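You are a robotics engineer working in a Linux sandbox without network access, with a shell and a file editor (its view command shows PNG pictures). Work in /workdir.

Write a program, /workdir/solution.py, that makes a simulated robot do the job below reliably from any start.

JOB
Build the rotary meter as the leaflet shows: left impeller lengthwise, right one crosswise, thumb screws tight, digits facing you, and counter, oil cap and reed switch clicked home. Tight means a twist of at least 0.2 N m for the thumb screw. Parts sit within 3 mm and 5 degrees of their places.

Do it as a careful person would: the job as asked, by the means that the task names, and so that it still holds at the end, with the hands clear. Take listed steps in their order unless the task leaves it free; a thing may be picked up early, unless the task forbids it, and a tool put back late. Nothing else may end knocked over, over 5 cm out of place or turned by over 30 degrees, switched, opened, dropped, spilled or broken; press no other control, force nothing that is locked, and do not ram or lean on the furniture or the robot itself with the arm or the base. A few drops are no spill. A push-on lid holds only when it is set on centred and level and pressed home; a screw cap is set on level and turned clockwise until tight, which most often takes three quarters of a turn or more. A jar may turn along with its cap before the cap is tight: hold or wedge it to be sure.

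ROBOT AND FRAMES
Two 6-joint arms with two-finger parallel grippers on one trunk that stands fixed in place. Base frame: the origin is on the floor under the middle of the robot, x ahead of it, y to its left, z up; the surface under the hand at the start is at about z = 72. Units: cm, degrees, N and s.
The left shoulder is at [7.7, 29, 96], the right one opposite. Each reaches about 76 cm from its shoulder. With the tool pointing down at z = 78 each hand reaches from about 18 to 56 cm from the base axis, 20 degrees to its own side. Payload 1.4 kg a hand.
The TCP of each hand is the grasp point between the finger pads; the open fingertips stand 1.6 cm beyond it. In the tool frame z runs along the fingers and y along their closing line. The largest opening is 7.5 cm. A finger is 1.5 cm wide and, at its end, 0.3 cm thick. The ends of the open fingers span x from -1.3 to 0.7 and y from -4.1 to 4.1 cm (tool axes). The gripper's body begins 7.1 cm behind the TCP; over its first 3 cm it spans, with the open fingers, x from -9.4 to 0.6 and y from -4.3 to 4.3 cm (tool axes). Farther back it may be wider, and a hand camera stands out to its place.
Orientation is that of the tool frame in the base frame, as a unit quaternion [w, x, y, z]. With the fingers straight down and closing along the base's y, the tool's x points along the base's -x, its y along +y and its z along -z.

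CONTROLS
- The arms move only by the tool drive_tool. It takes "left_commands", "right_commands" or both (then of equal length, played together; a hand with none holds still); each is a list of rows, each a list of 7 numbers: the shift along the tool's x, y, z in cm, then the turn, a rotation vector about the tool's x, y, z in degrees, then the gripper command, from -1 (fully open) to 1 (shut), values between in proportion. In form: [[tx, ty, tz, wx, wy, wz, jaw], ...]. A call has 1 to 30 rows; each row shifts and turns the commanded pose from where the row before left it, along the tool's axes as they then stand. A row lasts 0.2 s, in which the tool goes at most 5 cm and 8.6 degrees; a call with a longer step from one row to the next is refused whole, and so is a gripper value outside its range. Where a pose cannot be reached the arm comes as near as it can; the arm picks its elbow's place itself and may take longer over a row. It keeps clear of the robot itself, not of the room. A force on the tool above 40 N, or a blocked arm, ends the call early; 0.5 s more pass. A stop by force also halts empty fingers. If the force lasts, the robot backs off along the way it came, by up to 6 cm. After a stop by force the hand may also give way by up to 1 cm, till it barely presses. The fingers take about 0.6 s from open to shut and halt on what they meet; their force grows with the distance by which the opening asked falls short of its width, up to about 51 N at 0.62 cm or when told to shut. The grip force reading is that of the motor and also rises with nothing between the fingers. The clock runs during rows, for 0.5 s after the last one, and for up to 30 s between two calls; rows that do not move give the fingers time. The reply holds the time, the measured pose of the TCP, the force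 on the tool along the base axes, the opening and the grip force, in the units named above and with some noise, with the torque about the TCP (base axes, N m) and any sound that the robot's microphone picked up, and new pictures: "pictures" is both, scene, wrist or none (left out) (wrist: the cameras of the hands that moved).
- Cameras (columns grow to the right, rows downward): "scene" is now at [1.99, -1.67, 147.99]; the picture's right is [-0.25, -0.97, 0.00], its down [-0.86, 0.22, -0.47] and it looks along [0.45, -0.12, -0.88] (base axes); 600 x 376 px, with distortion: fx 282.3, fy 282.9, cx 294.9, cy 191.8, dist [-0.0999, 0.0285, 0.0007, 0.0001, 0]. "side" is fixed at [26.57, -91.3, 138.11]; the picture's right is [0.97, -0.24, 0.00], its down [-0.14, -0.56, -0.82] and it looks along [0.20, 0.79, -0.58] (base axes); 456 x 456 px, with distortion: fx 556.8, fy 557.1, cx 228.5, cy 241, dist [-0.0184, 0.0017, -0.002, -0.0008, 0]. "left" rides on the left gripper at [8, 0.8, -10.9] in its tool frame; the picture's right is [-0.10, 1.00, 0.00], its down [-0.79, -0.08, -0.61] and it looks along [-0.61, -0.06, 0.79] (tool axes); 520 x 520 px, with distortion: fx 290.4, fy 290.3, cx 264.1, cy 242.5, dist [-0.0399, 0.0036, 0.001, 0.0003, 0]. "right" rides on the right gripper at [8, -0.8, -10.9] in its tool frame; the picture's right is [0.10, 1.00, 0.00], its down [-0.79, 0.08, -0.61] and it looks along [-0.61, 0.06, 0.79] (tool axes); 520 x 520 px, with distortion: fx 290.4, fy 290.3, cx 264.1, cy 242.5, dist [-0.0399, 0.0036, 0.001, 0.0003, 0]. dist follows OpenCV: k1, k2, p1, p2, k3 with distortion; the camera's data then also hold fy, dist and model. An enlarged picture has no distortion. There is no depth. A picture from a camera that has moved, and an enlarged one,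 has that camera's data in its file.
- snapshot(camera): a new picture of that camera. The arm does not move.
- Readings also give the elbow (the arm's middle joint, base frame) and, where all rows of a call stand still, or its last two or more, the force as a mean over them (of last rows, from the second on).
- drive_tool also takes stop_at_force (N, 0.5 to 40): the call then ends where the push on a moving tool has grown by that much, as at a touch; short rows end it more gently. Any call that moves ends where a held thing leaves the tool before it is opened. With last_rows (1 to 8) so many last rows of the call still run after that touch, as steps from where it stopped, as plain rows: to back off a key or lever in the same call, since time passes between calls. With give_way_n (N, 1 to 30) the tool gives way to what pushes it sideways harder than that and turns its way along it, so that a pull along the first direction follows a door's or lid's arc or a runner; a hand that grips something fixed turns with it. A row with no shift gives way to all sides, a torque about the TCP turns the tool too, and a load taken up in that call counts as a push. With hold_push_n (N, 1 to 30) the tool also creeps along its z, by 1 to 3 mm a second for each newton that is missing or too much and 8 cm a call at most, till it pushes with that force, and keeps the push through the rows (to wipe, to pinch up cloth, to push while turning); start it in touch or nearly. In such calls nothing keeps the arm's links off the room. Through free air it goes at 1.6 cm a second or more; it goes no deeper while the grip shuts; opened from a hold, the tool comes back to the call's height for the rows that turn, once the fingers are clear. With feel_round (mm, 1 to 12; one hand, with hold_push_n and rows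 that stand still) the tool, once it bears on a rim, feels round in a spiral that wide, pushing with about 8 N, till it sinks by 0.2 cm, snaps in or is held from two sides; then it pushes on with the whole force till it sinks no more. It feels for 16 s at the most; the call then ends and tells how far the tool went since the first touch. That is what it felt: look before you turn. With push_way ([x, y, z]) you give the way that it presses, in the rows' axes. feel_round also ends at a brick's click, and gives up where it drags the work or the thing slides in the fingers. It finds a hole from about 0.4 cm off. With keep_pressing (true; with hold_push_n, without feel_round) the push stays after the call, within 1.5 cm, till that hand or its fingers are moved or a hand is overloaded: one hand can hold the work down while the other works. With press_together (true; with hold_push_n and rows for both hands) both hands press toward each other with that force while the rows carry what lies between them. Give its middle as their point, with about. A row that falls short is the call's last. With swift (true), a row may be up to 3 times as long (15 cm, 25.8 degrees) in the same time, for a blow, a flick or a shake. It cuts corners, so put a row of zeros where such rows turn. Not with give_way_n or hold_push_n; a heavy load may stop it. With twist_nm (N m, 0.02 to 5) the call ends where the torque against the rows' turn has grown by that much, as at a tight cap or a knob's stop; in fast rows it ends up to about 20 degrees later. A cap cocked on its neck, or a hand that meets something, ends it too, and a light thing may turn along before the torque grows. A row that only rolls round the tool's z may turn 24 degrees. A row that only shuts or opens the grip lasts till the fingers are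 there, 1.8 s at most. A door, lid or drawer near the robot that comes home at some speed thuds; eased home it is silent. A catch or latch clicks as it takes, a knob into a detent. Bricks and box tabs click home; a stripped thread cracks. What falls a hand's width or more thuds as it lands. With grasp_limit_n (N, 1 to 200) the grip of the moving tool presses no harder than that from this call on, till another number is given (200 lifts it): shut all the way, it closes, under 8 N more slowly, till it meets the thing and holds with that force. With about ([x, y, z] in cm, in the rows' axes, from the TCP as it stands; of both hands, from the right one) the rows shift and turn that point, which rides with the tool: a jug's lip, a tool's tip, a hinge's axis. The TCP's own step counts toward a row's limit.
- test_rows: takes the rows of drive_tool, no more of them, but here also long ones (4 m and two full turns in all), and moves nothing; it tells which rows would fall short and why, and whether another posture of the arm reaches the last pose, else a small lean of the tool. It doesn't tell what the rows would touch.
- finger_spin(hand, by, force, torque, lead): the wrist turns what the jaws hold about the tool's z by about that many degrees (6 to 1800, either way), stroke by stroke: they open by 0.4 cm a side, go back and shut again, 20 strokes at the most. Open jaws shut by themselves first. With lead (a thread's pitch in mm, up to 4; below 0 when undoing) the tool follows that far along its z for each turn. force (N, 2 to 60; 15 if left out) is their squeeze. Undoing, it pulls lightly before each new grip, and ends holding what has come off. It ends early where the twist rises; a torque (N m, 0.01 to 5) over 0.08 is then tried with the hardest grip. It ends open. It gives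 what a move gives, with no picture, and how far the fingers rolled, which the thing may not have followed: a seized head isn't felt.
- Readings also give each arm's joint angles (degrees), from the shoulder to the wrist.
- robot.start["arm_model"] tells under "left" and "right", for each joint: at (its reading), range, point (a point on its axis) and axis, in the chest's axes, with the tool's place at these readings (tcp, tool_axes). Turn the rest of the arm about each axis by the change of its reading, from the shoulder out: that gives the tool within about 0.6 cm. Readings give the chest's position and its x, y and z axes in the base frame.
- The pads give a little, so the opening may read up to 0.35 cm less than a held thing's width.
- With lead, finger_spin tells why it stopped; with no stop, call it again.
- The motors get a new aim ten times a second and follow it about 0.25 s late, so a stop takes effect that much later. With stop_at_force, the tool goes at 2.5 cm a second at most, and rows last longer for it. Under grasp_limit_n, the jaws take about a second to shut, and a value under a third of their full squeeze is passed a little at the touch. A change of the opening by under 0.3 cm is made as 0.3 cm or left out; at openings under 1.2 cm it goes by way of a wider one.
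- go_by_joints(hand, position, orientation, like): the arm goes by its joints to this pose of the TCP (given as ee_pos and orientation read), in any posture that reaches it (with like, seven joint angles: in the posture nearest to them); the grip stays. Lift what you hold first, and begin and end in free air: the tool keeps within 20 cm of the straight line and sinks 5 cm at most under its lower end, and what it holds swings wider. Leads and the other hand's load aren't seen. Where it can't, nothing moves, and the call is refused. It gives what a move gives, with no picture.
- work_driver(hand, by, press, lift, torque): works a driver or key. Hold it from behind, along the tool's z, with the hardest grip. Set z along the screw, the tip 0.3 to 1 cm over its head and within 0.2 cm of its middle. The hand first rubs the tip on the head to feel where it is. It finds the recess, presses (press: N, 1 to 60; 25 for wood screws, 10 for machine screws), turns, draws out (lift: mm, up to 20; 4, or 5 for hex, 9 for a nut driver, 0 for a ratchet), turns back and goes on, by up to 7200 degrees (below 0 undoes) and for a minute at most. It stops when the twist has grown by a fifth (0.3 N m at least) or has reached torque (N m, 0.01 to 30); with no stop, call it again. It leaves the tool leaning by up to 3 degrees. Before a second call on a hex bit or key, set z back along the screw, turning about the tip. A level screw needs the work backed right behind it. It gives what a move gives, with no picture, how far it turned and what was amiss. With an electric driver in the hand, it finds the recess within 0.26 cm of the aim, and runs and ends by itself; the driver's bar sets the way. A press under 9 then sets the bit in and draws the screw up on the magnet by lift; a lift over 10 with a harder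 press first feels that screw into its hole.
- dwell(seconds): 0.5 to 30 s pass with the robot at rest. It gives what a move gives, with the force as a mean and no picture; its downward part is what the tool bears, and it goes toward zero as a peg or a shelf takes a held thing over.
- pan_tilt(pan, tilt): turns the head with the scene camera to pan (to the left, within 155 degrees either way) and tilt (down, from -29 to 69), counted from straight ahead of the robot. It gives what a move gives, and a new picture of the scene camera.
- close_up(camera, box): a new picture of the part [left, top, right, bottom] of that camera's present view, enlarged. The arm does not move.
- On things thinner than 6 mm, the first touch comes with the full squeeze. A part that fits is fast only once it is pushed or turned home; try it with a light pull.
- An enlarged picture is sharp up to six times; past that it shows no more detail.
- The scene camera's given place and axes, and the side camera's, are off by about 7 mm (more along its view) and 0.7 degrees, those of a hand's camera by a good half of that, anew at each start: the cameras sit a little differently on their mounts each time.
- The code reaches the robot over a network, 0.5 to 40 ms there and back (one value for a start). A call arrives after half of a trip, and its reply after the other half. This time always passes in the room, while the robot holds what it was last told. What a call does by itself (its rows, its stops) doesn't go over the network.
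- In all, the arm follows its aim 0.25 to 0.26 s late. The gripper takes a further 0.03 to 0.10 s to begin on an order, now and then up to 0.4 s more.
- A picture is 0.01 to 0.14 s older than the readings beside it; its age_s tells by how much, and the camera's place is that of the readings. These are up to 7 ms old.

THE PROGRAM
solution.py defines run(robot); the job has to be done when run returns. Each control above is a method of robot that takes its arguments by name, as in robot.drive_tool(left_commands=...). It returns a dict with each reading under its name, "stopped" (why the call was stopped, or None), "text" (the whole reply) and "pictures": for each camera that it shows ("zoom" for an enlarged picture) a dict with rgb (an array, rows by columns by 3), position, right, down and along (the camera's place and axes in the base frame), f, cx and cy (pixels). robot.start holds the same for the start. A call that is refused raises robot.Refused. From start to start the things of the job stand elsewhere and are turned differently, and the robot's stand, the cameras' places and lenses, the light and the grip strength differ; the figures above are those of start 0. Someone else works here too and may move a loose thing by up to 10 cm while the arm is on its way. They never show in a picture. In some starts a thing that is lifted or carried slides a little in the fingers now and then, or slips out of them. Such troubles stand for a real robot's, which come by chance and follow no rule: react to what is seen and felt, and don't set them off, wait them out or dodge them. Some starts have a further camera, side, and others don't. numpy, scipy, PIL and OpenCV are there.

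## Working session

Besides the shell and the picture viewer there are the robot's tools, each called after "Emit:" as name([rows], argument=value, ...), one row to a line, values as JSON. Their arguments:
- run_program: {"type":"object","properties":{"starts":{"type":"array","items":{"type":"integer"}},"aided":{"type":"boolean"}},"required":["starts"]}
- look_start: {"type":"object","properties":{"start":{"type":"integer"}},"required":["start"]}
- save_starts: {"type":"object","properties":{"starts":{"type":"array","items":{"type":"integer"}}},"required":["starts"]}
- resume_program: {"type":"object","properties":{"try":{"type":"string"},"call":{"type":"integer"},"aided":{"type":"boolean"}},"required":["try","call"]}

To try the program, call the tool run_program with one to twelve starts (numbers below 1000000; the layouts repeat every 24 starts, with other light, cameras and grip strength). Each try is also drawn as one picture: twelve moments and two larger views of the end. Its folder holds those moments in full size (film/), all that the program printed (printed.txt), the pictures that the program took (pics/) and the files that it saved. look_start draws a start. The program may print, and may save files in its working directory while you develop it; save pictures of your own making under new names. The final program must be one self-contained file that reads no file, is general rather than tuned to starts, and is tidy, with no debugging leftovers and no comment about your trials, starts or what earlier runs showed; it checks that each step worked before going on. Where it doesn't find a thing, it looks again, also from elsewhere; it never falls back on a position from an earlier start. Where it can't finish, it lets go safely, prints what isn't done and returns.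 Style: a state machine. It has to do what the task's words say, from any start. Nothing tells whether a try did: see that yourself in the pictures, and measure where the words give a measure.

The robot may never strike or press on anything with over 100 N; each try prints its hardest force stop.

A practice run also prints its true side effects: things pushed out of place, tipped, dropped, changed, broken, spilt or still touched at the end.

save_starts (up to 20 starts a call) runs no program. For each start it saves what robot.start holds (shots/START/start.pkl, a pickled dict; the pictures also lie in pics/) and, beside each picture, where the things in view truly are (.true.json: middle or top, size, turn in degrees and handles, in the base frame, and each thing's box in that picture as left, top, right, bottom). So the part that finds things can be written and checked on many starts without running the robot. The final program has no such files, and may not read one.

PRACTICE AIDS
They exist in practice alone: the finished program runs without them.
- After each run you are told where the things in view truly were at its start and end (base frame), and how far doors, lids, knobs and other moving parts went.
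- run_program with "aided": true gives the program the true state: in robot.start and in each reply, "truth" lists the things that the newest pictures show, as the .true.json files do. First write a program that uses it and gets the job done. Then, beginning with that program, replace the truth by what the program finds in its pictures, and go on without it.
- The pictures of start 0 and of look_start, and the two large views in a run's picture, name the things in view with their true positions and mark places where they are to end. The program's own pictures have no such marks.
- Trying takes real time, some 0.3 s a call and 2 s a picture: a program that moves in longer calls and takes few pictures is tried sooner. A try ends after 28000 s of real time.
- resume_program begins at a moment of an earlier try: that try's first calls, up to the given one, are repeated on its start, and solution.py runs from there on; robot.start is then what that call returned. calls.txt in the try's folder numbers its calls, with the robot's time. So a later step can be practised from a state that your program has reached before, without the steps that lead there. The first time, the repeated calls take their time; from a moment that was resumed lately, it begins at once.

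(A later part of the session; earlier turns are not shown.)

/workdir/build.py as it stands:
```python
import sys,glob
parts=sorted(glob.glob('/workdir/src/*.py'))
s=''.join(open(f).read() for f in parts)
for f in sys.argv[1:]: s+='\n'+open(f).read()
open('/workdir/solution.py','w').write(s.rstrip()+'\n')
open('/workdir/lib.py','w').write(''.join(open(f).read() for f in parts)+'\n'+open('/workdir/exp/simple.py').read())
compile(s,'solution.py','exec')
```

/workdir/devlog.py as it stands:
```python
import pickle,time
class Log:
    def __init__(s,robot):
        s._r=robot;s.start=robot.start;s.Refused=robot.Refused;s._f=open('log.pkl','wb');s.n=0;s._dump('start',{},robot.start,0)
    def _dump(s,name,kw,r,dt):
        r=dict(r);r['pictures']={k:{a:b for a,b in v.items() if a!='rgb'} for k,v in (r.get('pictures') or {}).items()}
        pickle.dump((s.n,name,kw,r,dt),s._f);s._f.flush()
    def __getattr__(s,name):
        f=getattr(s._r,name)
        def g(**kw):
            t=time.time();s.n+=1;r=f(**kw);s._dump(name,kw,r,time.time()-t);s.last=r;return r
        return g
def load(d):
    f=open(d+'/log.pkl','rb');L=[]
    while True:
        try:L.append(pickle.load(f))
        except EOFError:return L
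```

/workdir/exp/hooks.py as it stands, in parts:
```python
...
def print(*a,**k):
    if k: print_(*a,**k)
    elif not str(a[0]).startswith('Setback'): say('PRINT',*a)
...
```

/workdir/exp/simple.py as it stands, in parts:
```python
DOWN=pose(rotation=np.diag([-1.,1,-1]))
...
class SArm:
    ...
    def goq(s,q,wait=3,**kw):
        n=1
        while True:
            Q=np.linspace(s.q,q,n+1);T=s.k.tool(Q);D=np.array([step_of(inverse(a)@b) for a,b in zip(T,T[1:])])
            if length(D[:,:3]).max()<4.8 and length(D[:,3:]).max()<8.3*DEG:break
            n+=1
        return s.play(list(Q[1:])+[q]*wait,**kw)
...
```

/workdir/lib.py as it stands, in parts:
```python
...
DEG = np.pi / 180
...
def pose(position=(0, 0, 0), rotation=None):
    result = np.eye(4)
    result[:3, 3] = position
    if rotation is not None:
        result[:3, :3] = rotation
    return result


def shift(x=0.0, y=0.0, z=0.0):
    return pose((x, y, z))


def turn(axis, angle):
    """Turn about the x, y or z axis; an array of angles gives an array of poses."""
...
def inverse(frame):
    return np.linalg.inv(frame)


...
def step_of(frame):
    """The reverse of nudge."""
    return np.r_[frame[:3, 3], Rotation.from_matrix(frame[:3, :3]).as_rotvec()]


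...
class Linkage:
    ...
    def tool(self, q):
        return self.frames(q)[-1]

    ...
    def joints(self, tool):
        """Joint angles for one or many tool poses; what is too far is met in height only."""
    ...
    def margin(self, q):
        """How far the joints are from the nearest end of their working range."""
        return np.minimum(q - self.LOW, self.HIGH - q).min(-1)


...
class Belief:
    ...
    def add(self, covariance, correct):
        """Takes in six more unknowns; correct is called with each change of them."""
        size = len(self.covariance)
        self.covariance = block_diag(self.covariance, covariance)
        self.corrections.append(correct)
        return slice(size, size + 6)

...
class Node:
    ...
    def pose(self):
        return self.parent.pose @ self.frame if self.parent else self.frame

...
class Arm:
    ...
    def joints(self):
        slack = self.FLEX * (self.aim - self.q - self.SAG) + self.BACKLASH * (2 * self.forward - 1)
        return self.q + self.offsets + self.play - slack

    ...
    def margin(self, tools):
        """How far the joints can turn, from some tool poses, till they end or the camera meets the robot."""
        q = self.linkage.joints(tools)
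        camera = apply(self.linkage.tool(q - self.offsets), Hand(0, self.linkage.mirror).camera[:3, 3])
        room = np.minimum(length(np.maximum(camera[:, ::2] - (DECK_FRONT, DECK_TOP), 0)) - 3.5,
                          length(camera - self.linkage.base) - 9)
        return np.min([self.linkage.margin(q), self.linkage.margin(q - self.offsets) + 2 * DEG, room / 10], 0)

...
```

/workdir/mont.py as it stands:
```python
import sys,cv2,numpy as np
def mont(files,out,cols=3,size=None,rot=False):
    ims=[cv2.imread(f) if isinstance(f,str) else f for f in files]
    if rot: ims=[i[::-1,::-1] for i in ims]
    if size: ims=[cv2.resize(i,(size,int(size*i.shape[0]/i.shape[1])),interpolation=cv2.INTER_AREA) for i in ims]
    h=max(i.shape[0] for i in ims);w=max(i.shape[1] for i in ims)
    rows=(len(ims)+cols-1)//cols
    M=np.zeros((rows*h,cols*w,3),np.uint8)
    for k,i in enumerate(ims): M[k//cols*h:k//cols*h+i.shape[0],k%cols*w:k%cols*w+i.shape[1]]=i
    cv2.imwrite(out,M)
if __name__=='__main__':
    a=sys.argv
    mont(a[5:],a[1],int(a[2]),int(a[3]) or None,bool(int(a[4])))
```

```bash
cd /workdir && grep FOUND runs/023_start36/out.txt | grep screw; cat > exp/e9.py <<'EOF'
def run(robot):
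    rng=np.random.default_rng(int(robot.start['left_ee_pos'][0]*100));A={h:SArm(robot,h) for h in('left','right')}
    for h,a in A.items(): a.goq(np.array([-70*a.k.mirror,-18,110,70,0,0])*DEG)
    out=[];t0=time.time()
    for h in('right','left'):
        a=A[h];k=a.k;a.goq(np.array([0,10,90,70,0,0])*DEG);t0=time.time();n=0
        while time.time()-t0<110 and n<400:
            p=np.array([rng.uniform(17,34),k.mirror*rng.uniform(-50,25),73]);d=p-k.base
            T=pose(p)@turn('z',np.arctan2(d[1],d[0]))@turn('y',-rng.uniform(-30,45)*DEG)@turn('x',rng.normal()*15*DEG)@turn('z',rng.uniform(-110,110)*DEG)@DOWN
            Ts=np.array([shift(z=z)@T for z in np.linspace(21,0,22)]);Q=k.joints(Ts)
            if k.margin(Q).min()<0: continue
            P=[a.T,*k.tool(np.linspace(a.q,Q[0],9)[1:-1]),*Ts]
            rows=[[*map(float,s[:3]),*map(float,s[3:]/DEG),-1] for s in (step_of(inverse(x)@y) for x,y in zip(P,P[1:]))]
            try: r=robot.test_rows(**{h+'_commands':rows})
            except robot.Refused as e: print(e);break
            out.append((h,np.array(P[1:]),r['text']));n+=1
        a.goq(np.array([-70*a.k.mirror,-18,110,70,0,0])*DEG)
    pickle.dump((robot.start['arm_model'],out),open('probe.pkl','wb'));print(len(out))
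EOF
python3 build.py devlog.py exp/simple.py exp/e9.py
```

```text
FOUND thumb screw 3.3 TRUE [-11.2 -3.3 0.8] foot -1.1 yaw -174 tilt 83 belief [-8.21 -5.56 0.92] yaw -87 tilt 84
FOUND thumb screw 3.0 TRUE [-29.6 0.4 1.8] foot -0.1 yaw -104 tilt 99 belief [-30.71 -19.37 2.29] yaw -6 tilt 106
FOUND thumb screw 2.0 TRUE [-11.2 -3.3 0.8] foot -1.1 yaw -174 tilt 83 belief [-8.77 -6.81 2.16] yaw -98 tilt 105
FOUND thumb screw 2.3 TRUE [-29.6 0.4 1.8] foot -0.1 yaw -104 tilt 99 belief [-31.95 -21.89 2.15] yaw -3 tilt 104
FOUND thumb screw 2.5 TRUE [-11.2 -3.3 0.8] foot -1.1 yaw -174 tilt 83 belief [-12.2 3.21 0.89] yaw 8 tilt 84
```

Emit:
run_program(starts=[30], aided=true)

```text
start 30: the program ran to its end; ended at 46 s after 757 calls; force stops 0; side effects: none; picture: runs/024_start30/film.png
truly, at the start (base frame, cm): impeller middle [50.5, 15.0, 77.6], turned -65.0 degrees; dowel pin middle [36.5, 16.0, 74.2], turned -90.0 degrees; ball bearing middle [29.3, -9.1, 72.6], turned 19.0 degrees; timing gear middle [53.5, -17.3, 72.7], turned -22.0 degrees; impeller middle [50.5, 6.0, 77.6], turned -125.0 degrees; dowel pin middle [36.5, 10.5, 74.2], turned -90.0 degrees; ball bearing middle [23.0, -11.6, 72.6], turned -69.0 degrees; timing gear middle [30.7, 4.0, 72.7], turned 96.0 degrees; head plate middle [48.5, -32.6, 72.7], turned 95.0 degrees; magnet coupling middle [22.6, 1.4, 72.6], turned -122.0 degrees; gear cover middle [39.3, -30.9, 74.4], turned -90.0 degrees; thumb screw middle [43.1, 14.8, 76.6], turned -90.0 degrees; thumb screw middle [54.8, -3.1, 72.8], turned -54.0 degrees; oil cap middle [24.1, -18.9, 72.9], turned 56.0 degrees; counter middle [24.7, -37.3, 73.8], turned -13.0 degrees; reed switch middle [36.3, -4.9,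 74.1], turned -148.0 degrees
truly, at the end (base frame, cm): impeller middle [50.5, 15.0, 77.6], turned -65.0 degrees; dowel pin middle [36.5, 16.0, 74.2], turned -90.0 degrees; ball bearing middle [29.3, -9.1, 72.6], turned 19.0 degrees; timing gear middle [53.5, -17.3, 72.7], turned -22.0 degrees; impeller middle [50.5, 6.0, 77.6], turned -125.0 degrees; dowel pin middle [36.5, 10.5, 74.2], turned -90.0 degrees; ball bearing middle [23.0, -11.6, 72.6], turned -69.0 degrees; timing gear middle [30.7, 4.0, 72.7], turned 96.0 degrees; head plate middle [48.5, -32.6, 72.7], turned 95.0 degrees; magnet coupling middle [22.6, 1.4, 72.6], turned -122.0 degrees; gear cover middle [39.3, -30.9, 74.4], turned -90.0 degrees; thumb screw middle [43.1, 14.8, 76.6], turned -90.0 degrees; thumb screw middle [54.8, -3.1, 72.8], turned -54.0 degrees; oil cap middle [24.1, -18.9, 72.9], turned 56.0 degrees; counter middle [24.7, -37.3, 73.8], turned -13.0 degrees; reed switch middle [36.3, -4.9, 74.1], turned -148.0 degrees
751
```

```bash
cd /workdir && python3 build.py && cat > /tmp/t.py <<'EOF'
from dev import *
am,P=pickle.load(open('runs/024_start30/probe.pkl','rb'))
c=collections.Counter(tuple(sorted(set(re.findall(r'row \d+: ([a-z\' ]+)',t)))) for h,T,t in P);print(c)
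seen=set()
for h,T,t in P:
    k=re.sub(r'[\d.]+','',t)[:70]
    if k not in seen and len(seen)<4: seen.add(k);print(t[:700]);print()
EOF
./py /tmp/t.py
```

```text
Counter({(): 409, ("the arm would meet the robot's body",): 340, ('the arm would meet the other arm',): 2})
right hand would fall short: row 17, 18, 19, 20, 21, 22, 23, 24, 25, 26, 27, 28, 29 (row 17: the arm would meet the robot's body; short by 0.5 cm and 0.0 degrees; no clear posture reaches the last pose from here)

every row is in reach

right hand would fall short: row 22, 23, 24, 25, 26, 27, 28, 29 (row 22: the arm would meet the robot's body; short by 0.6 cm and 0.0 degrees; no clear posture reaches the last pose from here; it does with the tool turned by [4.0, 11.0, -9.0] degrees about the base axes)

right hand would fall short: row 8, 9, 10, 11, 12, 13, 14, 15, 16, 17, 18, 19, 20, 21, 22, 23, 24, 25, 26, 27, 28, 29 (row 8: the arm would meet the robot's body; short by 0.9 cm and 6.0 degrees; no clear posture reaches the last pose from here)
```

```bash
cd /workdir && wc -l src/*.py && ls
```

```text
    94 src/a_geom.py
    72 src/b_kin.py
   133 src/c_shape.py
   305 src/d_parts.py
   372 src/e_picture.py
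   156 src/f_belief.py
   268 src/g_arm.py
   264 src/h_plan.py
   245 src/i_scene.py
   314 src/j_transfer.py
   179 src/k_job.py
  2402 total
bias.py
build.py
cal.pkl
cal1.py
ckl.py
det.py
dev.py
devlog.py
ed.py
exp
fing.py
fnd.py
g9.py
geo.py
gfit.py
kin0.py
lag.py
lay
lib.py
mont.py
mv.py
p2.py
p3.py
pics
plan.py
plot.py
psum.py
py
q.py
rep
replay.py
runs
sb.sh
sh.py
shots
solution.py
src
start0
tg.py
tr.py
```

```bash
cd /workdir && cat src/a_geom.py src/b_kin.py
```

```text
import collections
import contextlib
import enum
import functools
import itertools
import re
from dataclasses import dataclass

import cv2
import numpy as np
from scipy.linalg import block_diag
from scipy.ndimage import maximum_filter1d
from scipy.spatial import ConvexHull, KDTree
from scipy.spatial.transform import Rotation

DEG = np.pi / 180
UP = np.array([0.0, 0.0, 1.0])


# ---------------------------------------------------------------------------
# Poses: 4 x 4 matrices, lengths in cm, angles in radians
# ---------------------------------------------------------------------------

def pose(position=(0, 0, 0), rotation=None):
    result = np.eye(4)
    result[:3, 3] = position
    if rotation is not None:
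        result[:3, :3] = rotation
    return result


def shift(x=0.0, y=0.0, z=0.0):
    return pose((x, y, z))


def turn(axis, angle):
    """Turn about the x, y or z axis; an array of angles gives an array of poses."""
    angle = np.asarray(angle, float)
    i, j = {"x": (1, 2), "y": (2, 0), "z": (0, 1)}[axis]
    result = np.tile(np.eye(4), angle.shape + (1, 1))
    result[..., i, i] = result[..., j, j] = np.cos(angle)
    result[..., j, i] = np.sin(angle)
    result[..., i, j] = -np.sin(angle)
    return result


def inverse(frame):
    return np.linalg.inv(frame)


def apply(frame, points):
    """Points given in a frame (or in each of several frames), in the outer frame."""
    points = np.asarray(points, float)
    if points.ndim == 1:
        return frame[..., :3, :3] @ points + frame[..., :3, 3]
    return points @ np.swapaxes(frame[..., :3, :3], -1, -2) + frame[..., None, :3, 3]


def nudge(step):
    """The pose made of a shift step[:3] and a rotation vector step[3:]."""
    return pose(step[:3], cv2.Rodrigues(np.array(step[3:], float))[0])


def step_of(frame):
    """The reverse of nudge."""
    return np.r_[frame[:3, 3], Rotation.from_matrix(frame[:3, :3]).as_rotvec()]


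def gap_between(start, end):
    """Shift and rotation vector from one pose to another, along the outer axes."""
    spin = Rotation.from_matrix(end[:3, :3] @ start[:3, :3].T).as_rotvec()
    return np.r_[end[:3, 3] - start[:3, 3], spin]


def length(vectors):
    return np.linalg.norm(vectors, axis=-1)


def unit(vectors):
    return vectors / np.maximum(length(vectors), 1e-12)[..., None]


def wrap(angle, period=2 * np.pi):
    return (angle + period / 2) % period - period / 2


def yaw_of(frame):
    return np.arctan2(frame[1, 0], frame[0, 0])


def tilt_of(frame):
    return np.arccos(np.clip(frame[2, 2], -1, 1))


# ---------------------------------------------------------------------------
# Kinematics of one arm
# ---------------------------------------------------------------------------

class Linkage:
    """Joints: swing, shoulder, elbow, wrist pitch, wrist yaw, roll; alike for both arms."""

    SHOULDER, UPPER, FORE, FORE_SIDE, WRIST, HAND, CRANK = 2.0, 26.4, 24.5, 6.0, 7.39, 16.64, 4.4
    TOOL = pose((HAND, 0, -CRANK), [[0, 0, 1], [0, 1, 0], [-1, 0, 0]])
    LOW = np.array([-140, -80, 24, -84, -82, -113]) * DEG
    HIGH = np.array([140, 110, 165, 84, 82, 113]) * DEG
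    BEYOND = np.array([5, 5, 6, 3.5, 5, 4.5]) * DEG     # so far the aims may lie outside that working range

    def __init__(self, start, side):
        chest = pose(start["chest position"], np.array(start["chest axes"]).T)
        points = apply(chest, start["arm_model"][side]["point"])
        self.base = np.r_[points[0, :2], points[1, 2]]
        self.mirror = 1 if side == "right" else -1

    def from_reading(self, angles):
        swing, shoulder, _, elbow, pitch, yaw, roll = angles
        return np.array([self.mirror * swing, shoulder, elbow, pitch,
                         self.mirror * (90 - yaw), self.mirror * roll]) * DEG

    def frames(self, q):
        """The frame after each joint, and that of the tool."""
        q = np.moveaxis(np.asarray(q), -1, 0)
        links = (pose(self.base) @ turn("z", q[0]),
                 shift(self.SHOULDER) @ turn("y", q[1]),
                 shift(z=self.UPPER) @ turn("y", q[2] - np.pi / 2),
                 shift(self.FORE, 0, self.FORE_SIDE) @ turn("y", q[3]),
                 shift(self.WRIST) @ turn("z", q[4]),
                 turn("x", q[5]),
                 self.TOOL)
        return list(itertools.accumulate(links, np.matmul))

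    def tool(self, q):
        return self.frames(q)[-1]

    def jacobian(self, q, point=(0, 0, 0)):
        """Shift of a point of the tool and turn of the tool per radian of each joint."""
        frames = self.frames(q)
        axes = np.array([frame[:3, k] for frame, k in zip(frames, (2, 1, 1, 1, 2, 0))])
        levers = apply(frames[-1], point) - np.array([frame[:3, 3] for frame in frames[:6]])
        return np.vstack([np.cross(axes, levers).T, axes.T])

    def joints(self, tool):
        """Joint angles for one or many tool poses; what is too far is met in height only."""
        hand = tool @ inverse(self.TOOL)
        wrist = hand[..., :3, 3] - self.base
        swing = np.arctan2(wrist[..., 1], wrist[..., 0])
        local = turn("z", -swing) @ hand
        yaw = np.arcsin(np.clip(local[..., 1, 0], -1, 1))
        dip = np.arctan2(-local[..., 2, 0], local[..., 0, 0])
        roll = np.arctan2(-local[..., 1, 2], local[..., 1, 1])
        out = np.hypot(wrist[..., 0], wrist[..., 1]) - self.SHOULDER - self.WRIST * np.cos(dip)
        up = wrist[..., 2] + self.WRIST * np.sin(dip)
        fore = np.hypot(self.FORE, self.FORE_SIDE)
        least_bend = self.LOW[2] - 1e-4 - np.arctan2(self.FORE_SIDE, self.FORE)
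        longest = self.UPPER ** 2 + fore ** 2 + 2 * self.UPPER * fore * np.cos(least_bend)
        out = np.minimum(out, np.sqrt(np.maximum(longest - up ** 2, 0)))
        bend = np.arccos(np.clip((out ** 2 + up ** 2 - self.UPPER ** 2 - fore ** 2)
                                 / (2 * self.UPPER * fore), -1, 1))
        shoulder = np.arctan2(out, up) - np.arctan2(fore * np.sin(bend), self.UPPER + fore * np.cos(bend))
        elbow = bend + np.arctan2(self.FORE_SIDE, self.FORE)
        return np.stack([swing, shoulder, elbow, dip + np.pi / 2 - shoulder - elbow, yaw, roll], -1)

    def margin(self, q):
        """How far the joints are from the nearest end of their working range."""
        return np.minimum(q - self.LOW, self.HIGH - q).min(-1)
```

```bash
cd /workdir && cat src/g_arm.py src/h_plan.py
```

```text
# ---------------------------------------------------------------------------
# Driving an arm whose soft joints trail their aims by a band of friction
# ---------------------------------------------------------------------------

class Mishap(Exception):
    """A step did not work as it should."""


class Stopped(Mishap):
    """A move ended early."""


def eased(count):
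    """Shares of a way, from just after 0 to 1, with a soft start and end."""
    return (1 - np.cos(np.linspace(0, np.pi, int(count) + 2)[1:])) / 2


def between(start, end, shares):
    gap = gap_between(start, end)
    return np.array([pose(start[:3, 3] + share * gap[:3], nudge(share * gap)[:3, :3] @ start[:3, :3])
                     for share in shares])


class Arm:
    """q holds the joints as the motors read them; joints and pose are where they are believed to be."""

    HALF_BAND = np.array([0.5, 1.97, 0.85, 1.11, 1.25, 0.88]) * DEG
    SAG = np.array([0.0, -0.36, -0.15, -0.18, 0.0, 0.0]) * DEG
    LEARNING = np.array([0.3, 0.25, 0.2, 0.6, 0.6, 0.6])
    USUAL_POSTURE = np.array([0, 33, 104, 43, 0, 0]) * DEG
    USUAL_REACH, BAND_PER_REACH, FLEX = 46.6, 0.016, 0.07
    BACKLASH = np.array([0.06, 0, 0, 0, 0.06, 0.05]) * DEG
    STIFFNESS = np.array([8000, 8000, 8000, 1000, 1000, 1000])       # N cm per radian
    PLAY = np.diag((np.array([0.1, 0.12, 0.15, 0.2, 0.15, 0.2]) * DEG) ** 2)
    ROW_SHIFT, ROW_TURN, MOST_ROWS = 4.9, 8.4 * DEG, 30

    def __init__(self, robot, side, belief):
        self.robot, self.side, self.belief = robot, side, belief
        self.linkage = Linkage(robot.start, side)
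        self.reply = robot.start
        self.q = self.aim = self._read_joints()
        self.parking = np.array([-70 * self.linkage.mirror, -18, 110, 70, 0, 0]) * DEG
        self.forward = np.zeros(6, int)     # the way that each joint went last
        self.learned = np.zeros((2, 6))     # what each joint lags beyond the usual, backward and forward
        self.jaw = -1.0
        self.held = None
        self.adrift = True                  # the commanded pose may differ from the aim
        self.heard_click = False
        self.offsets, self.play = np.zeros(6), np.zeros(6)
        ways = np.linalg.inv(self.linkage.jacobian(self.USUAL_POSTURE))
        self.offset_slot = belief.add(ways @ doubt(0.4, 3) @ ways.T + 9 * self.PLAY, self.offsets.__iadd__)
        self.play_slot = belief.add(self.PLAY, self.play.__iadd__)
        mount = inverse(self.linkage.tool(self.q)) @ stated_camera(robot.start["pictures"][side])
        self.camera = Camera(robot, side, belief, mount, doubt((0.35, 0.35, 0.45), 0.4), self)
        self.fingers = Thing(belief, Kind("fingers", fingers_shape(WIDEST)))
        self.fingers.put(np.eye(4), doubt(0.01, 0.05), self)

    def reading(self, name):
        return self.reply[f"{self.side}_{name}"]

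    def _read_joints(self):
        """The joint readings, refined by the finer reading of the tool's position."""
        q = self.linkage.from_reading(self.reading("joint angles"))
        rows = self.linkage.jacobian(q)[:3]
        miss = self.reading("ee_pos") - self.linkage.tool(q)[:3, 3]
        return q + rows.T @ np.linalg.solve(rows @ rows.T + 400 * np.eye(3), miss)

    @property
    def width(self):
        return self.reading("width")

    @property
    def joints(self):
        slack = self.FLEX * (self.aim - self.q - self.SAG) + self.BACKLASH * (2 * self.forward - 1)
        return self.q + self.offsets + self.play - slack

    @property
    def pose(self):
        return self.linkage.tool(self.joints)

    def jacobian(self):
        rows = np.zeros((6, len(self.belief.covariance)))
        rows[:, self.offset_slot] = rows[:, self.play_slot] = self.linkage.jacobian(
            self.joints, inverse(self.pose)[:3, 3])
        return rows

    def margin(self, tools):
        """How far the joints can turn, from some tool poses, till they end or the camera meets the robot."""
        q = self.linkage.joints(tools)
        camera = apply(self.linkage.tool(q - self.offsets), Hand(0, self.linkage.mirror).camera[:3, 3])
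        room = np.minimum(length(np.maximum(camera[:, ::2] - (DECK_FRONT, DECK_TOP), 0)) - 3.5,
                          length(camera - self.linkage.base) - 9)
        return np.min([self.linkage.margin(q), self.linkage.margin(q - self.offsets) + 2 * DEG, room / 10], 0)

    def _half_band(self, q):
        reach = length(self.linkage.frames(q)[4][:2, 3] - self.linkage.base[:2])
        return self.HALF_BAND * [1, 1 + self.BAND_PER_REACH * (reach - self.USUAL_REACH), 1, 1, 1, 1]

    def _strain(self, q, point, forces):
        """By how much the aims must lead the joints for a point of the tool to exert a force."""
        return forces @ self.linkage.jacobian(q, point)[:3] / self.STIFFNESS

    def _sag(self, q):
        return self.SAG + self._strain(q, PINCH, UP * (self.held.kind.weight if self.held else 0))

    def note(self, reply):
        self.reply, before = reply, self.q
        self.q = self._read_joints()
        kept = np.exp(-np.sqrt(max(abs(self.q - before).max() - 0.1 * DEG, 0) / (40 * DEG)))
        self.belief.reset(self.play_slot, self.PLAY, kept)
        self.play *= kept
        self.learned *= np.sqrt(kept)
        self.fingers.shape = fingers_shape(self.width)
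        self.heard_click |= bool(re.search("heard:.*(snap|click)", reply["text"]))

    def send(self, aims, **options):
        """Commands a row of joint aims."""
        aims = np.clip(aims, self.linkage.LOW - self.linkage.BEYOND, self.linkage.HIGH + self.linkage.BEYOND)
        places = [self.linkage.tool(self.aim)]
        for goal in self.linkage.tool(aims):
            gap = gap_between(places[-1], goal)
            parts = 1 + int(max(length(gap[:3]) / self.ROW_SHIFT, length(gap[3:]) / self.ROW_TURN))
            places.extend(between(places[-1], goal, np.arange(1, parts + 1) / parts))
        steps = [step_of(inverse(a) @ b) for a, b in zip(places, places[1:])]
        rows = [np.r_[step[:3], step[3:] / DEG, self.jaw].tolist() for step in steps]
        for first in range(0, len(rows), self.MOST_ROWS):
            commands = {f"{self.side}_commands": rows[first:first + self.MOST_ROWS]}
            self.note(self.robot.drive_tool(**commands, **options))
            if self.reply["stopped"] or "out of reach" in self.reply["text"]:
                self.aim, self.adrift = self.q, True
                raise Stopped(f"the {self.side} arm was stopped: {self.reply['stopped'] or 'out of reach'}")
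        self.aim = aims[-1]

    def anchor(self):
        """Makes sure of the commanded pose; where that is refused, a little farther out and up."""
        for away in (0, 2, 5):
            tool = shift(away, 0, away) @ self.linkage.tool(self.q + self._sag(self.q))
            aim = np.clip(self.linkage.joints(tool), self.linkage.LOW, self.linkage.HIGH)
            tool = self.linkage.tool(aim)
            quaternion = np.roll(Rotation.from_matrix(tool[:3, :3]).as_quat(), 1).tolist()
            with contextlib.suppress(self.robot.Refused):
                self.note(self.robot.go_by_joints(hand=self.side, position=tool[:3, 3].tolist(), orientation=quaternion,
                                                  like=list(self.reading("joint angles"))))
                self.aim, self.adrift = aim, False
                return

    def follow(self, path, rest=2, free=True, **options):
        """Takes the joints along a path, each led by its lag.

        In free air the lags are then learned anew and taken off, so that no joint creeps on.
        """
        if self.adrift:
            self.anchor()
        start, reached, aim, aims = self.q, self.joints, self.aim, []
        joints, asked = np.arange(6), np.zeros(6, bool)
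        for goal in path:
            moves = abs(goal - reached) > 0.06 * DEG
            self.forward = np.where(moves, goal > reached, self.forward)
            way, sag = 2 * self.forward - 1, self._sag(goal)
            lag = sag + way * self._half_band(goal) + self.learned[self.forward, joints]
            aim = np.where(moves, goal - self.offsets - self.play + lag + way * self.BACKLASH, aim)
            reached, asked = np.where(moves, goal, reached), asked | moves
            aims.append(aim)
        meant = np.where(asked, aim - lag, start)
        self.send(aims + [aim] * rest + [meant + sag] * free, **options)
        if free and rest:
            gains = self.LEARNING * asked * np.where(abs(meant - start) < 8 * DEG, 1, 0.3)
            self.learned[self.forward, joints] += gains * np.clip(meant - self.q, -0.6 * DEG, 0.6 * DEG)
            self.learned = np.clip(self.learned, -0.7 * DEG, 0.7 * DEG)

    def ease(self, *goals, pace=0.9, **options):
        """Makes a short move through some joint positions, at so many degrees a row."""
        stops = [self.joints, *goals]
        self.follow([a + share * (b - a) for a, b in zip(stops, stops[1:])
                     for share in eased(1 + abs(b - a).max() / (pace * DEG))], **options)

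    def press(self, force, point, shake=0.0):
        """Pushes down with a point of the tool, with so many newtons; shake pushes round sideways too."""
        angles = np.linspace(0, 4 * np.pi, 16)
        shares = np.r_[0.2, 0.4, 0.6, 0.8, np.ones(len(angles) * bool(shake) + 3)]
        forces = -force * np.outer(shares, UP)
        if shake:
            forces[4:-3, :2] = shake * np.c_[np.cos(angles), np.sin(angles)]
        strain, band = self._strain(self.joints, point, forces), self._half_band(self.q)
        self.send(self.q + self._sag(self.q) + strain + band * np.tanh(strain / (0.5 * band)))

    def relax(self):
        slack = self.q + self._sag(self.q)
        self.send(np.linspace(self.aim, slack, 3 + int(abs(slack - self.aim).max() / (1.5 * DEG)))[1:])

    def open_to(self, width):
        """Sets the opening that the next rows will ask for."""
        self.jaw = float(1 - 2 * np.clip(width / WIDEST, 0, 1))

    def work_fingers(self, width, **options):
        self.open_to(width)
        self.send([self.q + self._sag(self.q)] * 5, **options)


class Descent:
    """Short moves of a point of the tool along the plumb line over its goal.

    Swing and elbow break loose with a jerk. They are set once, and the rest is left to the shoulder and
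    the wrist. goal is a function that gives the tool's pose at the goal, as it is believed at the time.
    """

    def __init__(self, arm, goal, point, roll=False):
        self.arm, self.goal, self.point = arm, goal, point
        self.fine = [1, 3, 4, 5] if roll else [1, 3, 4]

    def _miss(self, q, height=0.0):
        return gap_between(self.arm.linkage.tool(q) @ pose(self.point),
                           shift(z=height) @ self.goal() @ pose(self.point))

    def _solve(self, q, height, used):
        q = np.array(q)
        weights = np.r_[1, 1, 1, np.multiply((1, 1, 2), 5 in used)]
        for _ in range(4):
            rows = weights[:, None] * self.arm.linkage.jacobian(q, self.point)[:, used]
            q[used] += np.linalg.lstsq(rows, weights * self._miss(q, height), rcond=None)[0]
        return q

    @property
    def height(self):
        return -self._miss(self.arm.joints)[2]

    def ideal(self, height, level=0.0):
        """Joints at a height, with swing and elbow as they should be at a level."""
        return self._solve(self.arm.linkage.joints(shift(z=level) @ self.goal()), height, self.fine)

    def plumb(self, height):
        """Joints at a height, with swing and elbow as they are."""
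        return self._solve(self.arm.joints, height, self.fine)

    def dipped(self, height):
        """Joints at a height that is reached by the shoulder alone."""
        return self._solve(self.arm.joints, height, [1])

    def square(self, height, level, degrees):
        """Sets swing and elbow, at a height, so that the tool will be turned right at a level."""
        for _ in range(3):
            miss = self._miss(self.plumb(level))[3:] / DEG
            if length(miss[:2]) < degrees and abs(miss[2]) < 4 * degrees:
                break
            self.arm.ease(self.ideal(height, level))

    def line_up(self, level, above, look, tolerance, *via):
        """Goes so far above a level that the shoulder alone will take the point down onto the line there."""
        start = self._solve(self.plumb(level), level + above, [1])
        self.arm.ease(*via, start)
        if not 0.2 * above < self.height - level < above + 0.5:
            self.arm.ease(start)
        for count in range(3):
            look()
            if not self.trim(level, tolerance * (1 + 0.3 * count), 5 - count):
                break

    def trim(self, level, tolerance, tries):
        """Corrects the lining up by the wrist. Tells whether that was needed."""
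        for count in range(tries):
            wanted, now = self.plumb(level), self.arm.joints
            if length(self._miss(self.dipped(level), level)[:3]) < tolerance and abs(wanted[5] - now[5]) < 0.6 * DEG:
                return count > 0
            wanted[1] = now[1]
            self.arm.follow([wanted])
        return True


# ---------------------------------------------------------------------------
# Planning: which hand takes a part how, and by what way it goes
# ---------------------------------------------------------------------------

DOWN = pose(rotation=np.diag([-1.0, 1.0, -1.0]))
YAWS = np.arange(0, 360, 10)
PITCHES = np.arange(-140, 141, 5)
LEAST_ROOM, AMPLE_ROOM = 0.2, 1.2       # between an open finger and the part


class Grasps:
    """All ways to hold a kind of part: one row for each grip and pitch, one column for each yaw.

    spare tells by how much fingers that come from the side may stay back, and still reach past the part's axis.
    """

    def __init__(self, kind):
        rows = [self._row(kind, grip, pitch) for grip in kind.grips for pitch in PITCHES * DEG]
        self.frames, self.widths, self.spare, self.costs = map(np.array, zip(*rows))
        self.period = len(YAWS) // kind.folds if kind.folds else 1

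    @staticmethod
    def _row(kind, grip, pitch):
        frames = turn("z", YAWS * DEG) @ grip.frame @ turn("y", -pitch) @ DOWN @ pose(-PINCH)
        skin = apply(inverse(frames), kind.shape.skin[::3])
        fingers, rest = Hand(grip.width).distances(skin)
        fits = np.where(abs(skin[..., 1]) > grip.width / 2 + 0.1, fingers, 1).min(1) > 0.3
        if grip.pitches:
            fits = grip.pitches[0] <= pitch / DEG <= grip.pitches[1]
        fits &= (rest.min(1) > 1.2) & np.isin(YAWS, grip.yaws or YAWS)
        spare = 0.6 + (0.55 * abs(np.cos(pitch)) - 0.22) / abs(np.sin(pitch)) if abs(pitch) > 44 * DEG else 0.01
        return frames, grip.width, spare, np.where(fits, grip.cost, np.inf)


@functools.cache
def grasps_of(kind):
    return Grasps(kind)


def off_the_table(tools, hand):
    """Tool poses, drawn back along their z as far as it takes for the fingertips to clear the table."""
    sunk = np.maximum(TABLE + 0.03 - apply(tools, hand.tips)[..., 2].min(-1), 0)
    raised = np.array(tools)
    raised[..., :3, 3] += tools[..., :3, 2] * (sunk / np.minimum(tools[..., 2, 2], -0.1))[..., None]
    return raised


def tightness(room, scale):
    """The cost of having only so much room."""
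    return np.where(room > 0.02, (scale / np.maximum(room, 0.02)) ** 2, np.inf)


class Clutter:
    """What stands on the table, as points of its skin; shunned are tool poses at which something has failed."""

    CELL, CORNER, CELLS = 0.5, np.array([-40.0, -100.0]), (300, 400)

    def __init__(self, points, shunned=()):
        self.points, self.shunned = points, shunned
        self.heights = np.full(self.CELLS, TABLE, np.float32)
        self.heights[:int((DECK_FRONT + 1 - self.CORNER[0]) / self.CELL)] = DECK_TOP + 1
        np.maximum.at(self.heights, self._cells(points), points[:, 2])
        self.heights = cv2.dilate(self.heights, cv2.getStructuringElement(cv2.MORPH_ELLIPSE, (11, 11)))

    def _cells(self, points):
        cells = np.clip((points[..., :2] - self.CORNER) / self.CELL, 0, np.subtract(self.CELLS, 1)).astype(int)
        return cells[..., 0], cells[..., 1]

    def height_near(self, points):
        return self.heights[self._cells(points)]

    def clearances(self, tools, hand):
        """For each tool pose and the way down to it, the room round the fingers and round the rest of the hand."""
        away = self.points - tools[:, :3, 3].mean(0)
        near = self.points[length(away[:, :2]) < 19]
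        rooms = np.full(len(tools), 9.0), apply(tools, hand.corners)[..., 2].min(1) - TABLE
        for rise in (0.0, 2.5):
            distances = hand.distances(apply(inverse(tools), near - rise * UP).astype(np.float32))
            rooms = [np.minimum(room, gaps.min(1, initial=9)) for room, gaps in zip(rooms, distances)]
            near = near[near[:, 2] > tools[:, 2, 3].min()]
        return rooms

    def room(self, points, above=0.2):
        """How far, seen from above, points lie from all that rises higher than so much over the table."""
        return KDTree(self.points[self.points[:, 2] > TABLE + above, :2]).query(points[..., :2])[0]

    def opening(self, tool, width):
        """How wide to open the fingers round a part: as wide as the things next to it allow."""
        room = self.clearances(tool[None], Hand(width + 2 * LEAST_ROOM))[0][0]
        most = AMPLE_ROOM if abs(tool[2, 1]) < 0.1 else 1.5 * LEAST_ROOM
        return min(width + 2 * np.clip(LEAST_ROOM + 0.6 * room, LEAST_ROOM, most), WIDEST)

    def route(self, arm, goal, clearance=2.0):
        """Joints from where the arm is to the goal's, raised over whatever lies between."""
        linkage = arm.linkage
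        tools = linkage.tool(np.linspace(arm.joints, goal, 60))
        hands = [Hand(width, linkage.mirror) for width in (arm.width, WIDEST * (1 - arm.jaw) / 2)]
        points = np.vstack([part for hand in hands for part in (hand.tips, hand.corners)])
        if arm.held:
            points = np.vstack([points, apply(arm.held.frame, arm.held.shape.skin[::5])])
        swept = apply(tools, points)
        level = tools[:, 2, 3] + np.maximum((self.height_near(swept) + clearance - swept[..., 2]).max(1), 0)
        level = maximum_filter1d(level, 15)
        raised = tools.copy()
        raised[:, 2, 3] = np.minimum(np.maximum.accumulate(level), np.maximum.accumulate(level[::-1])[::-1])
        return timed(linkage, linkage.joints(np.array([tools[0], *raised, tools[-1]])), 14 if arm.held else 19)


def timed(linkage, path, speed):
    """Rows along a path of joints, with a soft start and end; speed is in cm/s."""
    tools = linkage.tool(path)
    gaps = np.array([gap_between(a, b) for a, b in zip(tools, tools[1:])])
    run = np.r_[0, np.cumsum(np.maximum(length(gaps[:, :3]), 25 * length(gaps[:, 3:])))]
    steps = np.convolve(np.ones(1 + int(run[-1] / (0.2 * speed))), (1, 3, 3, 2, 0.7))
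    marks = np.cumsum(steps) / steps.sum() * run[-1]
    return np.array([np.interp(marks, run, angles) for angles in path.T]).T


class Access:
    """The cost of each grasp, by each arm, of a part at a frame, to which the hand goes down from rise above.

    The room that a row of grasps has among the clutter is counted in only when that row is checked.
    """

    def __init__(self, arms, clutter, kind, frame, rise):
        self.arms, self.clutter, self.grasps = arms, clutter, grasps_of(kind)
        self.tools = frame @ self.grasps.frames
        self.costs = np.full((len(arms), *self.grasps.costs.shape), np.inf)
        self.checked = set()
        usable = np.isfinite(self.grasps.costs) & (self.tools[..., 2, 2] < -0.2)
        tools = self.tools[usable]
        pitch, lean = -np.arcsin(tools[:, 2, :2].T) / DEG
        awkward = self.grasps.costs[usable] / 2 + ((pitch - 8) / 50) ** 2 + (lean / 25) ** 2
        for tool in clutter.shunned:
            awkward += np.exp(-(((tools - tool) * (3, 3, 3, 0.3)) ** 2).sum((1, 2)))
        for arm, costs in zip(arms, self.costs):
            margin = np.minimum(arm.margin(tools), arm.margin(shift(z=rise) @ tools))
            cramped = np.where(margin > 0, 1.5 * np.exp(-abs(margin) / (10 * DEG)), np.inf)
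            stretched = (np.maximum(60 - arm.linkage.joints(tools)[:, 2] / DEG, 0) / 14) ** 2
            costs[usable] = awkward + cramped + stretched

    def check(self, side, row):
        """Tells whether the row was still to be checked."""
        costs = self.costs[side, row]
        usable = np.isfinite(costs)
        if (side, row) in self.checked or not usable.any():
            return False
        self.checked.add((side, row))
        hand = Hand(self.grasps.widths[row] + 2 * LEAST_ROOM, self.arms[side].linkage.mirror)
        tools = off_the_table(self.tools[row, usable], hand)
        drawn_back = length((tools - self.tools[row, usable])[:, :3, 3]) / self.grasps.spare[row]
        tips = apply(tools, hand.tips)[..., 2].min(1) - TABLE
        fingers, rest = self.clutter.clearances(tools, hand)
        costs[usable] += (np.where(drawn_back < 1, 3 * drawn_back ** 2, np.inf)
                          + tightness(tips + 0.05, 0.08) + tightness(fingers, 0.25) + tightness(rest, 0.9))
        return True

    def least(self):
        while self.check(*np.unravel_index(self.costs.argmin(), self.costs.shape)[:2]):
            pass
        return self.costs.min()


@dataclass
class Plan:
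    """A hand takes a part with the tool at grasp in the part's frame, and sets it at a place, turned by spin."""

    cost: float
    arm: Arm
    part: Thing
    grasp: np.ndarray
    width: float
    place: Place
    spin: np.ndarray


def cheapest(plans):
    return min(plans, key=lambda plan: plan.cost)


def plan_strokes(arms, clutter, meter, screw, place):
    """The hold at which each stroke on a screw begins, and the angle that the hand can turn from there."""
    access = Access(arms, clutter, screw.kind, meter @ place.frame, 2.5)
    columns = range(3, 13)
    while True:
        totals = np.array([sum(np.roll(access.costs, k, 2) for k in range(count + 1)) / (count + 1) + 30 / count
                           for count in columns])
        widest, side, row, first = np.unravel_index(totals.argmin(), totals.shape)
        if not access.check(side, row):
            break
    spin = turn("z", yaw_of(inverse(meter) @ screw.pose))
    grasp = inverse(spin) @ access.grasps.frames[row, first]
    plan = Plan(totals.min(), arms[side], screw, grasp, access.grasps.widths[row], place, spin)
    return plan, YAWS[columns[widest]] * DEG


class Planner:
    """Finds the cheapest way to bring a part to a place: at once, or by setting it down and taking it anew."""

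    DETOUR = 3.0

    def __init__(self, arms, clutter, meter, part):
        self.arms, self.clutter, self.meter, self.part = arms, clutter, meter, part
        self.grasps = grasps_of(part.kind)
        self.taking = Access(arms, clutter, part.kind, part.pose, 2.5)

    def plan(self, place):
        setting = self._access(place)
        direct = self._best(self.taking, setting, place)
        if direct.cost < self.DETOUR + self.taking.least() + setting.least() + 0.7:
            return direct
        return cheapest([direct, *self.detours(place)])

    def detours(self, place):
        """Ways by a spare place, until one is found that can hardly be bettered."""
        setting = self._access(place)
        least = self.DETOUR + self.taking.least() + setting.least()
        best = np.inf
        for count, spare in enumerate(self._spare_places()):
            if best <= least + 1 + 0.05 * count:
                return
            resting = self._access(spare)
            detour = self._best(self.taking, resting, spare)
            detour.cost += self.DETOUR + self._best(resting, setting, place).cost
            best = min(best, detour.cost)
            yield detour

    def _access(self, place):
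        frame = shift(z=place.drop) @ self.meter @ place.frame
        return Access(self.arms, self.clutter, place.kind, frame, place.entry + 1.5)

    def _best(self, taking, setting, place):
        """Grasps that differ by a turn after which the part looks the same are one and the same hold."""
        period = self.grasps.period
        ends = [end.costs.reshape(*end.costs.shape[:2], -1, period) for end in (taking, setting)]
        while True:
            total = ends[0].min(2) + ends[1].min(2)
            side, row, phase = np.unravel_index(total.argmin(), total.shape)
            if not (taking.check(side, row) or setting.check(side, row)):
                break
        first, last = (costs[side, row, :, phase].argmin() * period + phase for costs in ends)
        return Plan(total.min(), self.arms[side], self.part, self.grasps.frames[row, first], self.grasps.widths[row],
                    place, turn("z", (YAWS[last] - YAWS[first]) * DEG))

    def _spare_places(self):
        """Empty holes of the rack, then free spots of the mat that both hands reach well."""
        kind, room = self.part.kind, self.clutter.room
        for hole in kind.holes:
            if room(apply(self.meter, hole), RACK_TOP + 0.5) > length(kind.shape.corners[:, :2]).max() + 0.5:
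                yield Place("rack", kind, shift(*hole), ((RACK_TOP - hole[2], 0),))
        spots = np.array(list(itertools.product(range(-28, 29, 2), range(-18, 13, 2), (0,))))
        points = apply(self.meter, spots)
        awkward = np.max([abs(length((points - arm.linkage.base)[:, :2]) - 40) for arm in self.arms], 0)
        awkward += 5 * np.maximum(kind.shape.radius + 3 - room(points), 0)
        rest = kind.rests[bool(kind.holes)]
        for _ in range(5):
            spot = spots[awkward.argmin()]
            awkward[length(spots - spot) < 7] = np.inf
            for frame in turn("z", np.arange(0, 360, 30 if rest.lying or kind.folds else 360) * DEG) @ rest.frame:
                frame = pose(spot - apply(frame, kind.shape.middle) * (1, 1, 0)) @ frame
                if room(apply(self.meter @ frame, kind.shape.skin)).min() > 1.2:
                    yield Place("mat", kind, frame, leeway=0.6, push=0)
```

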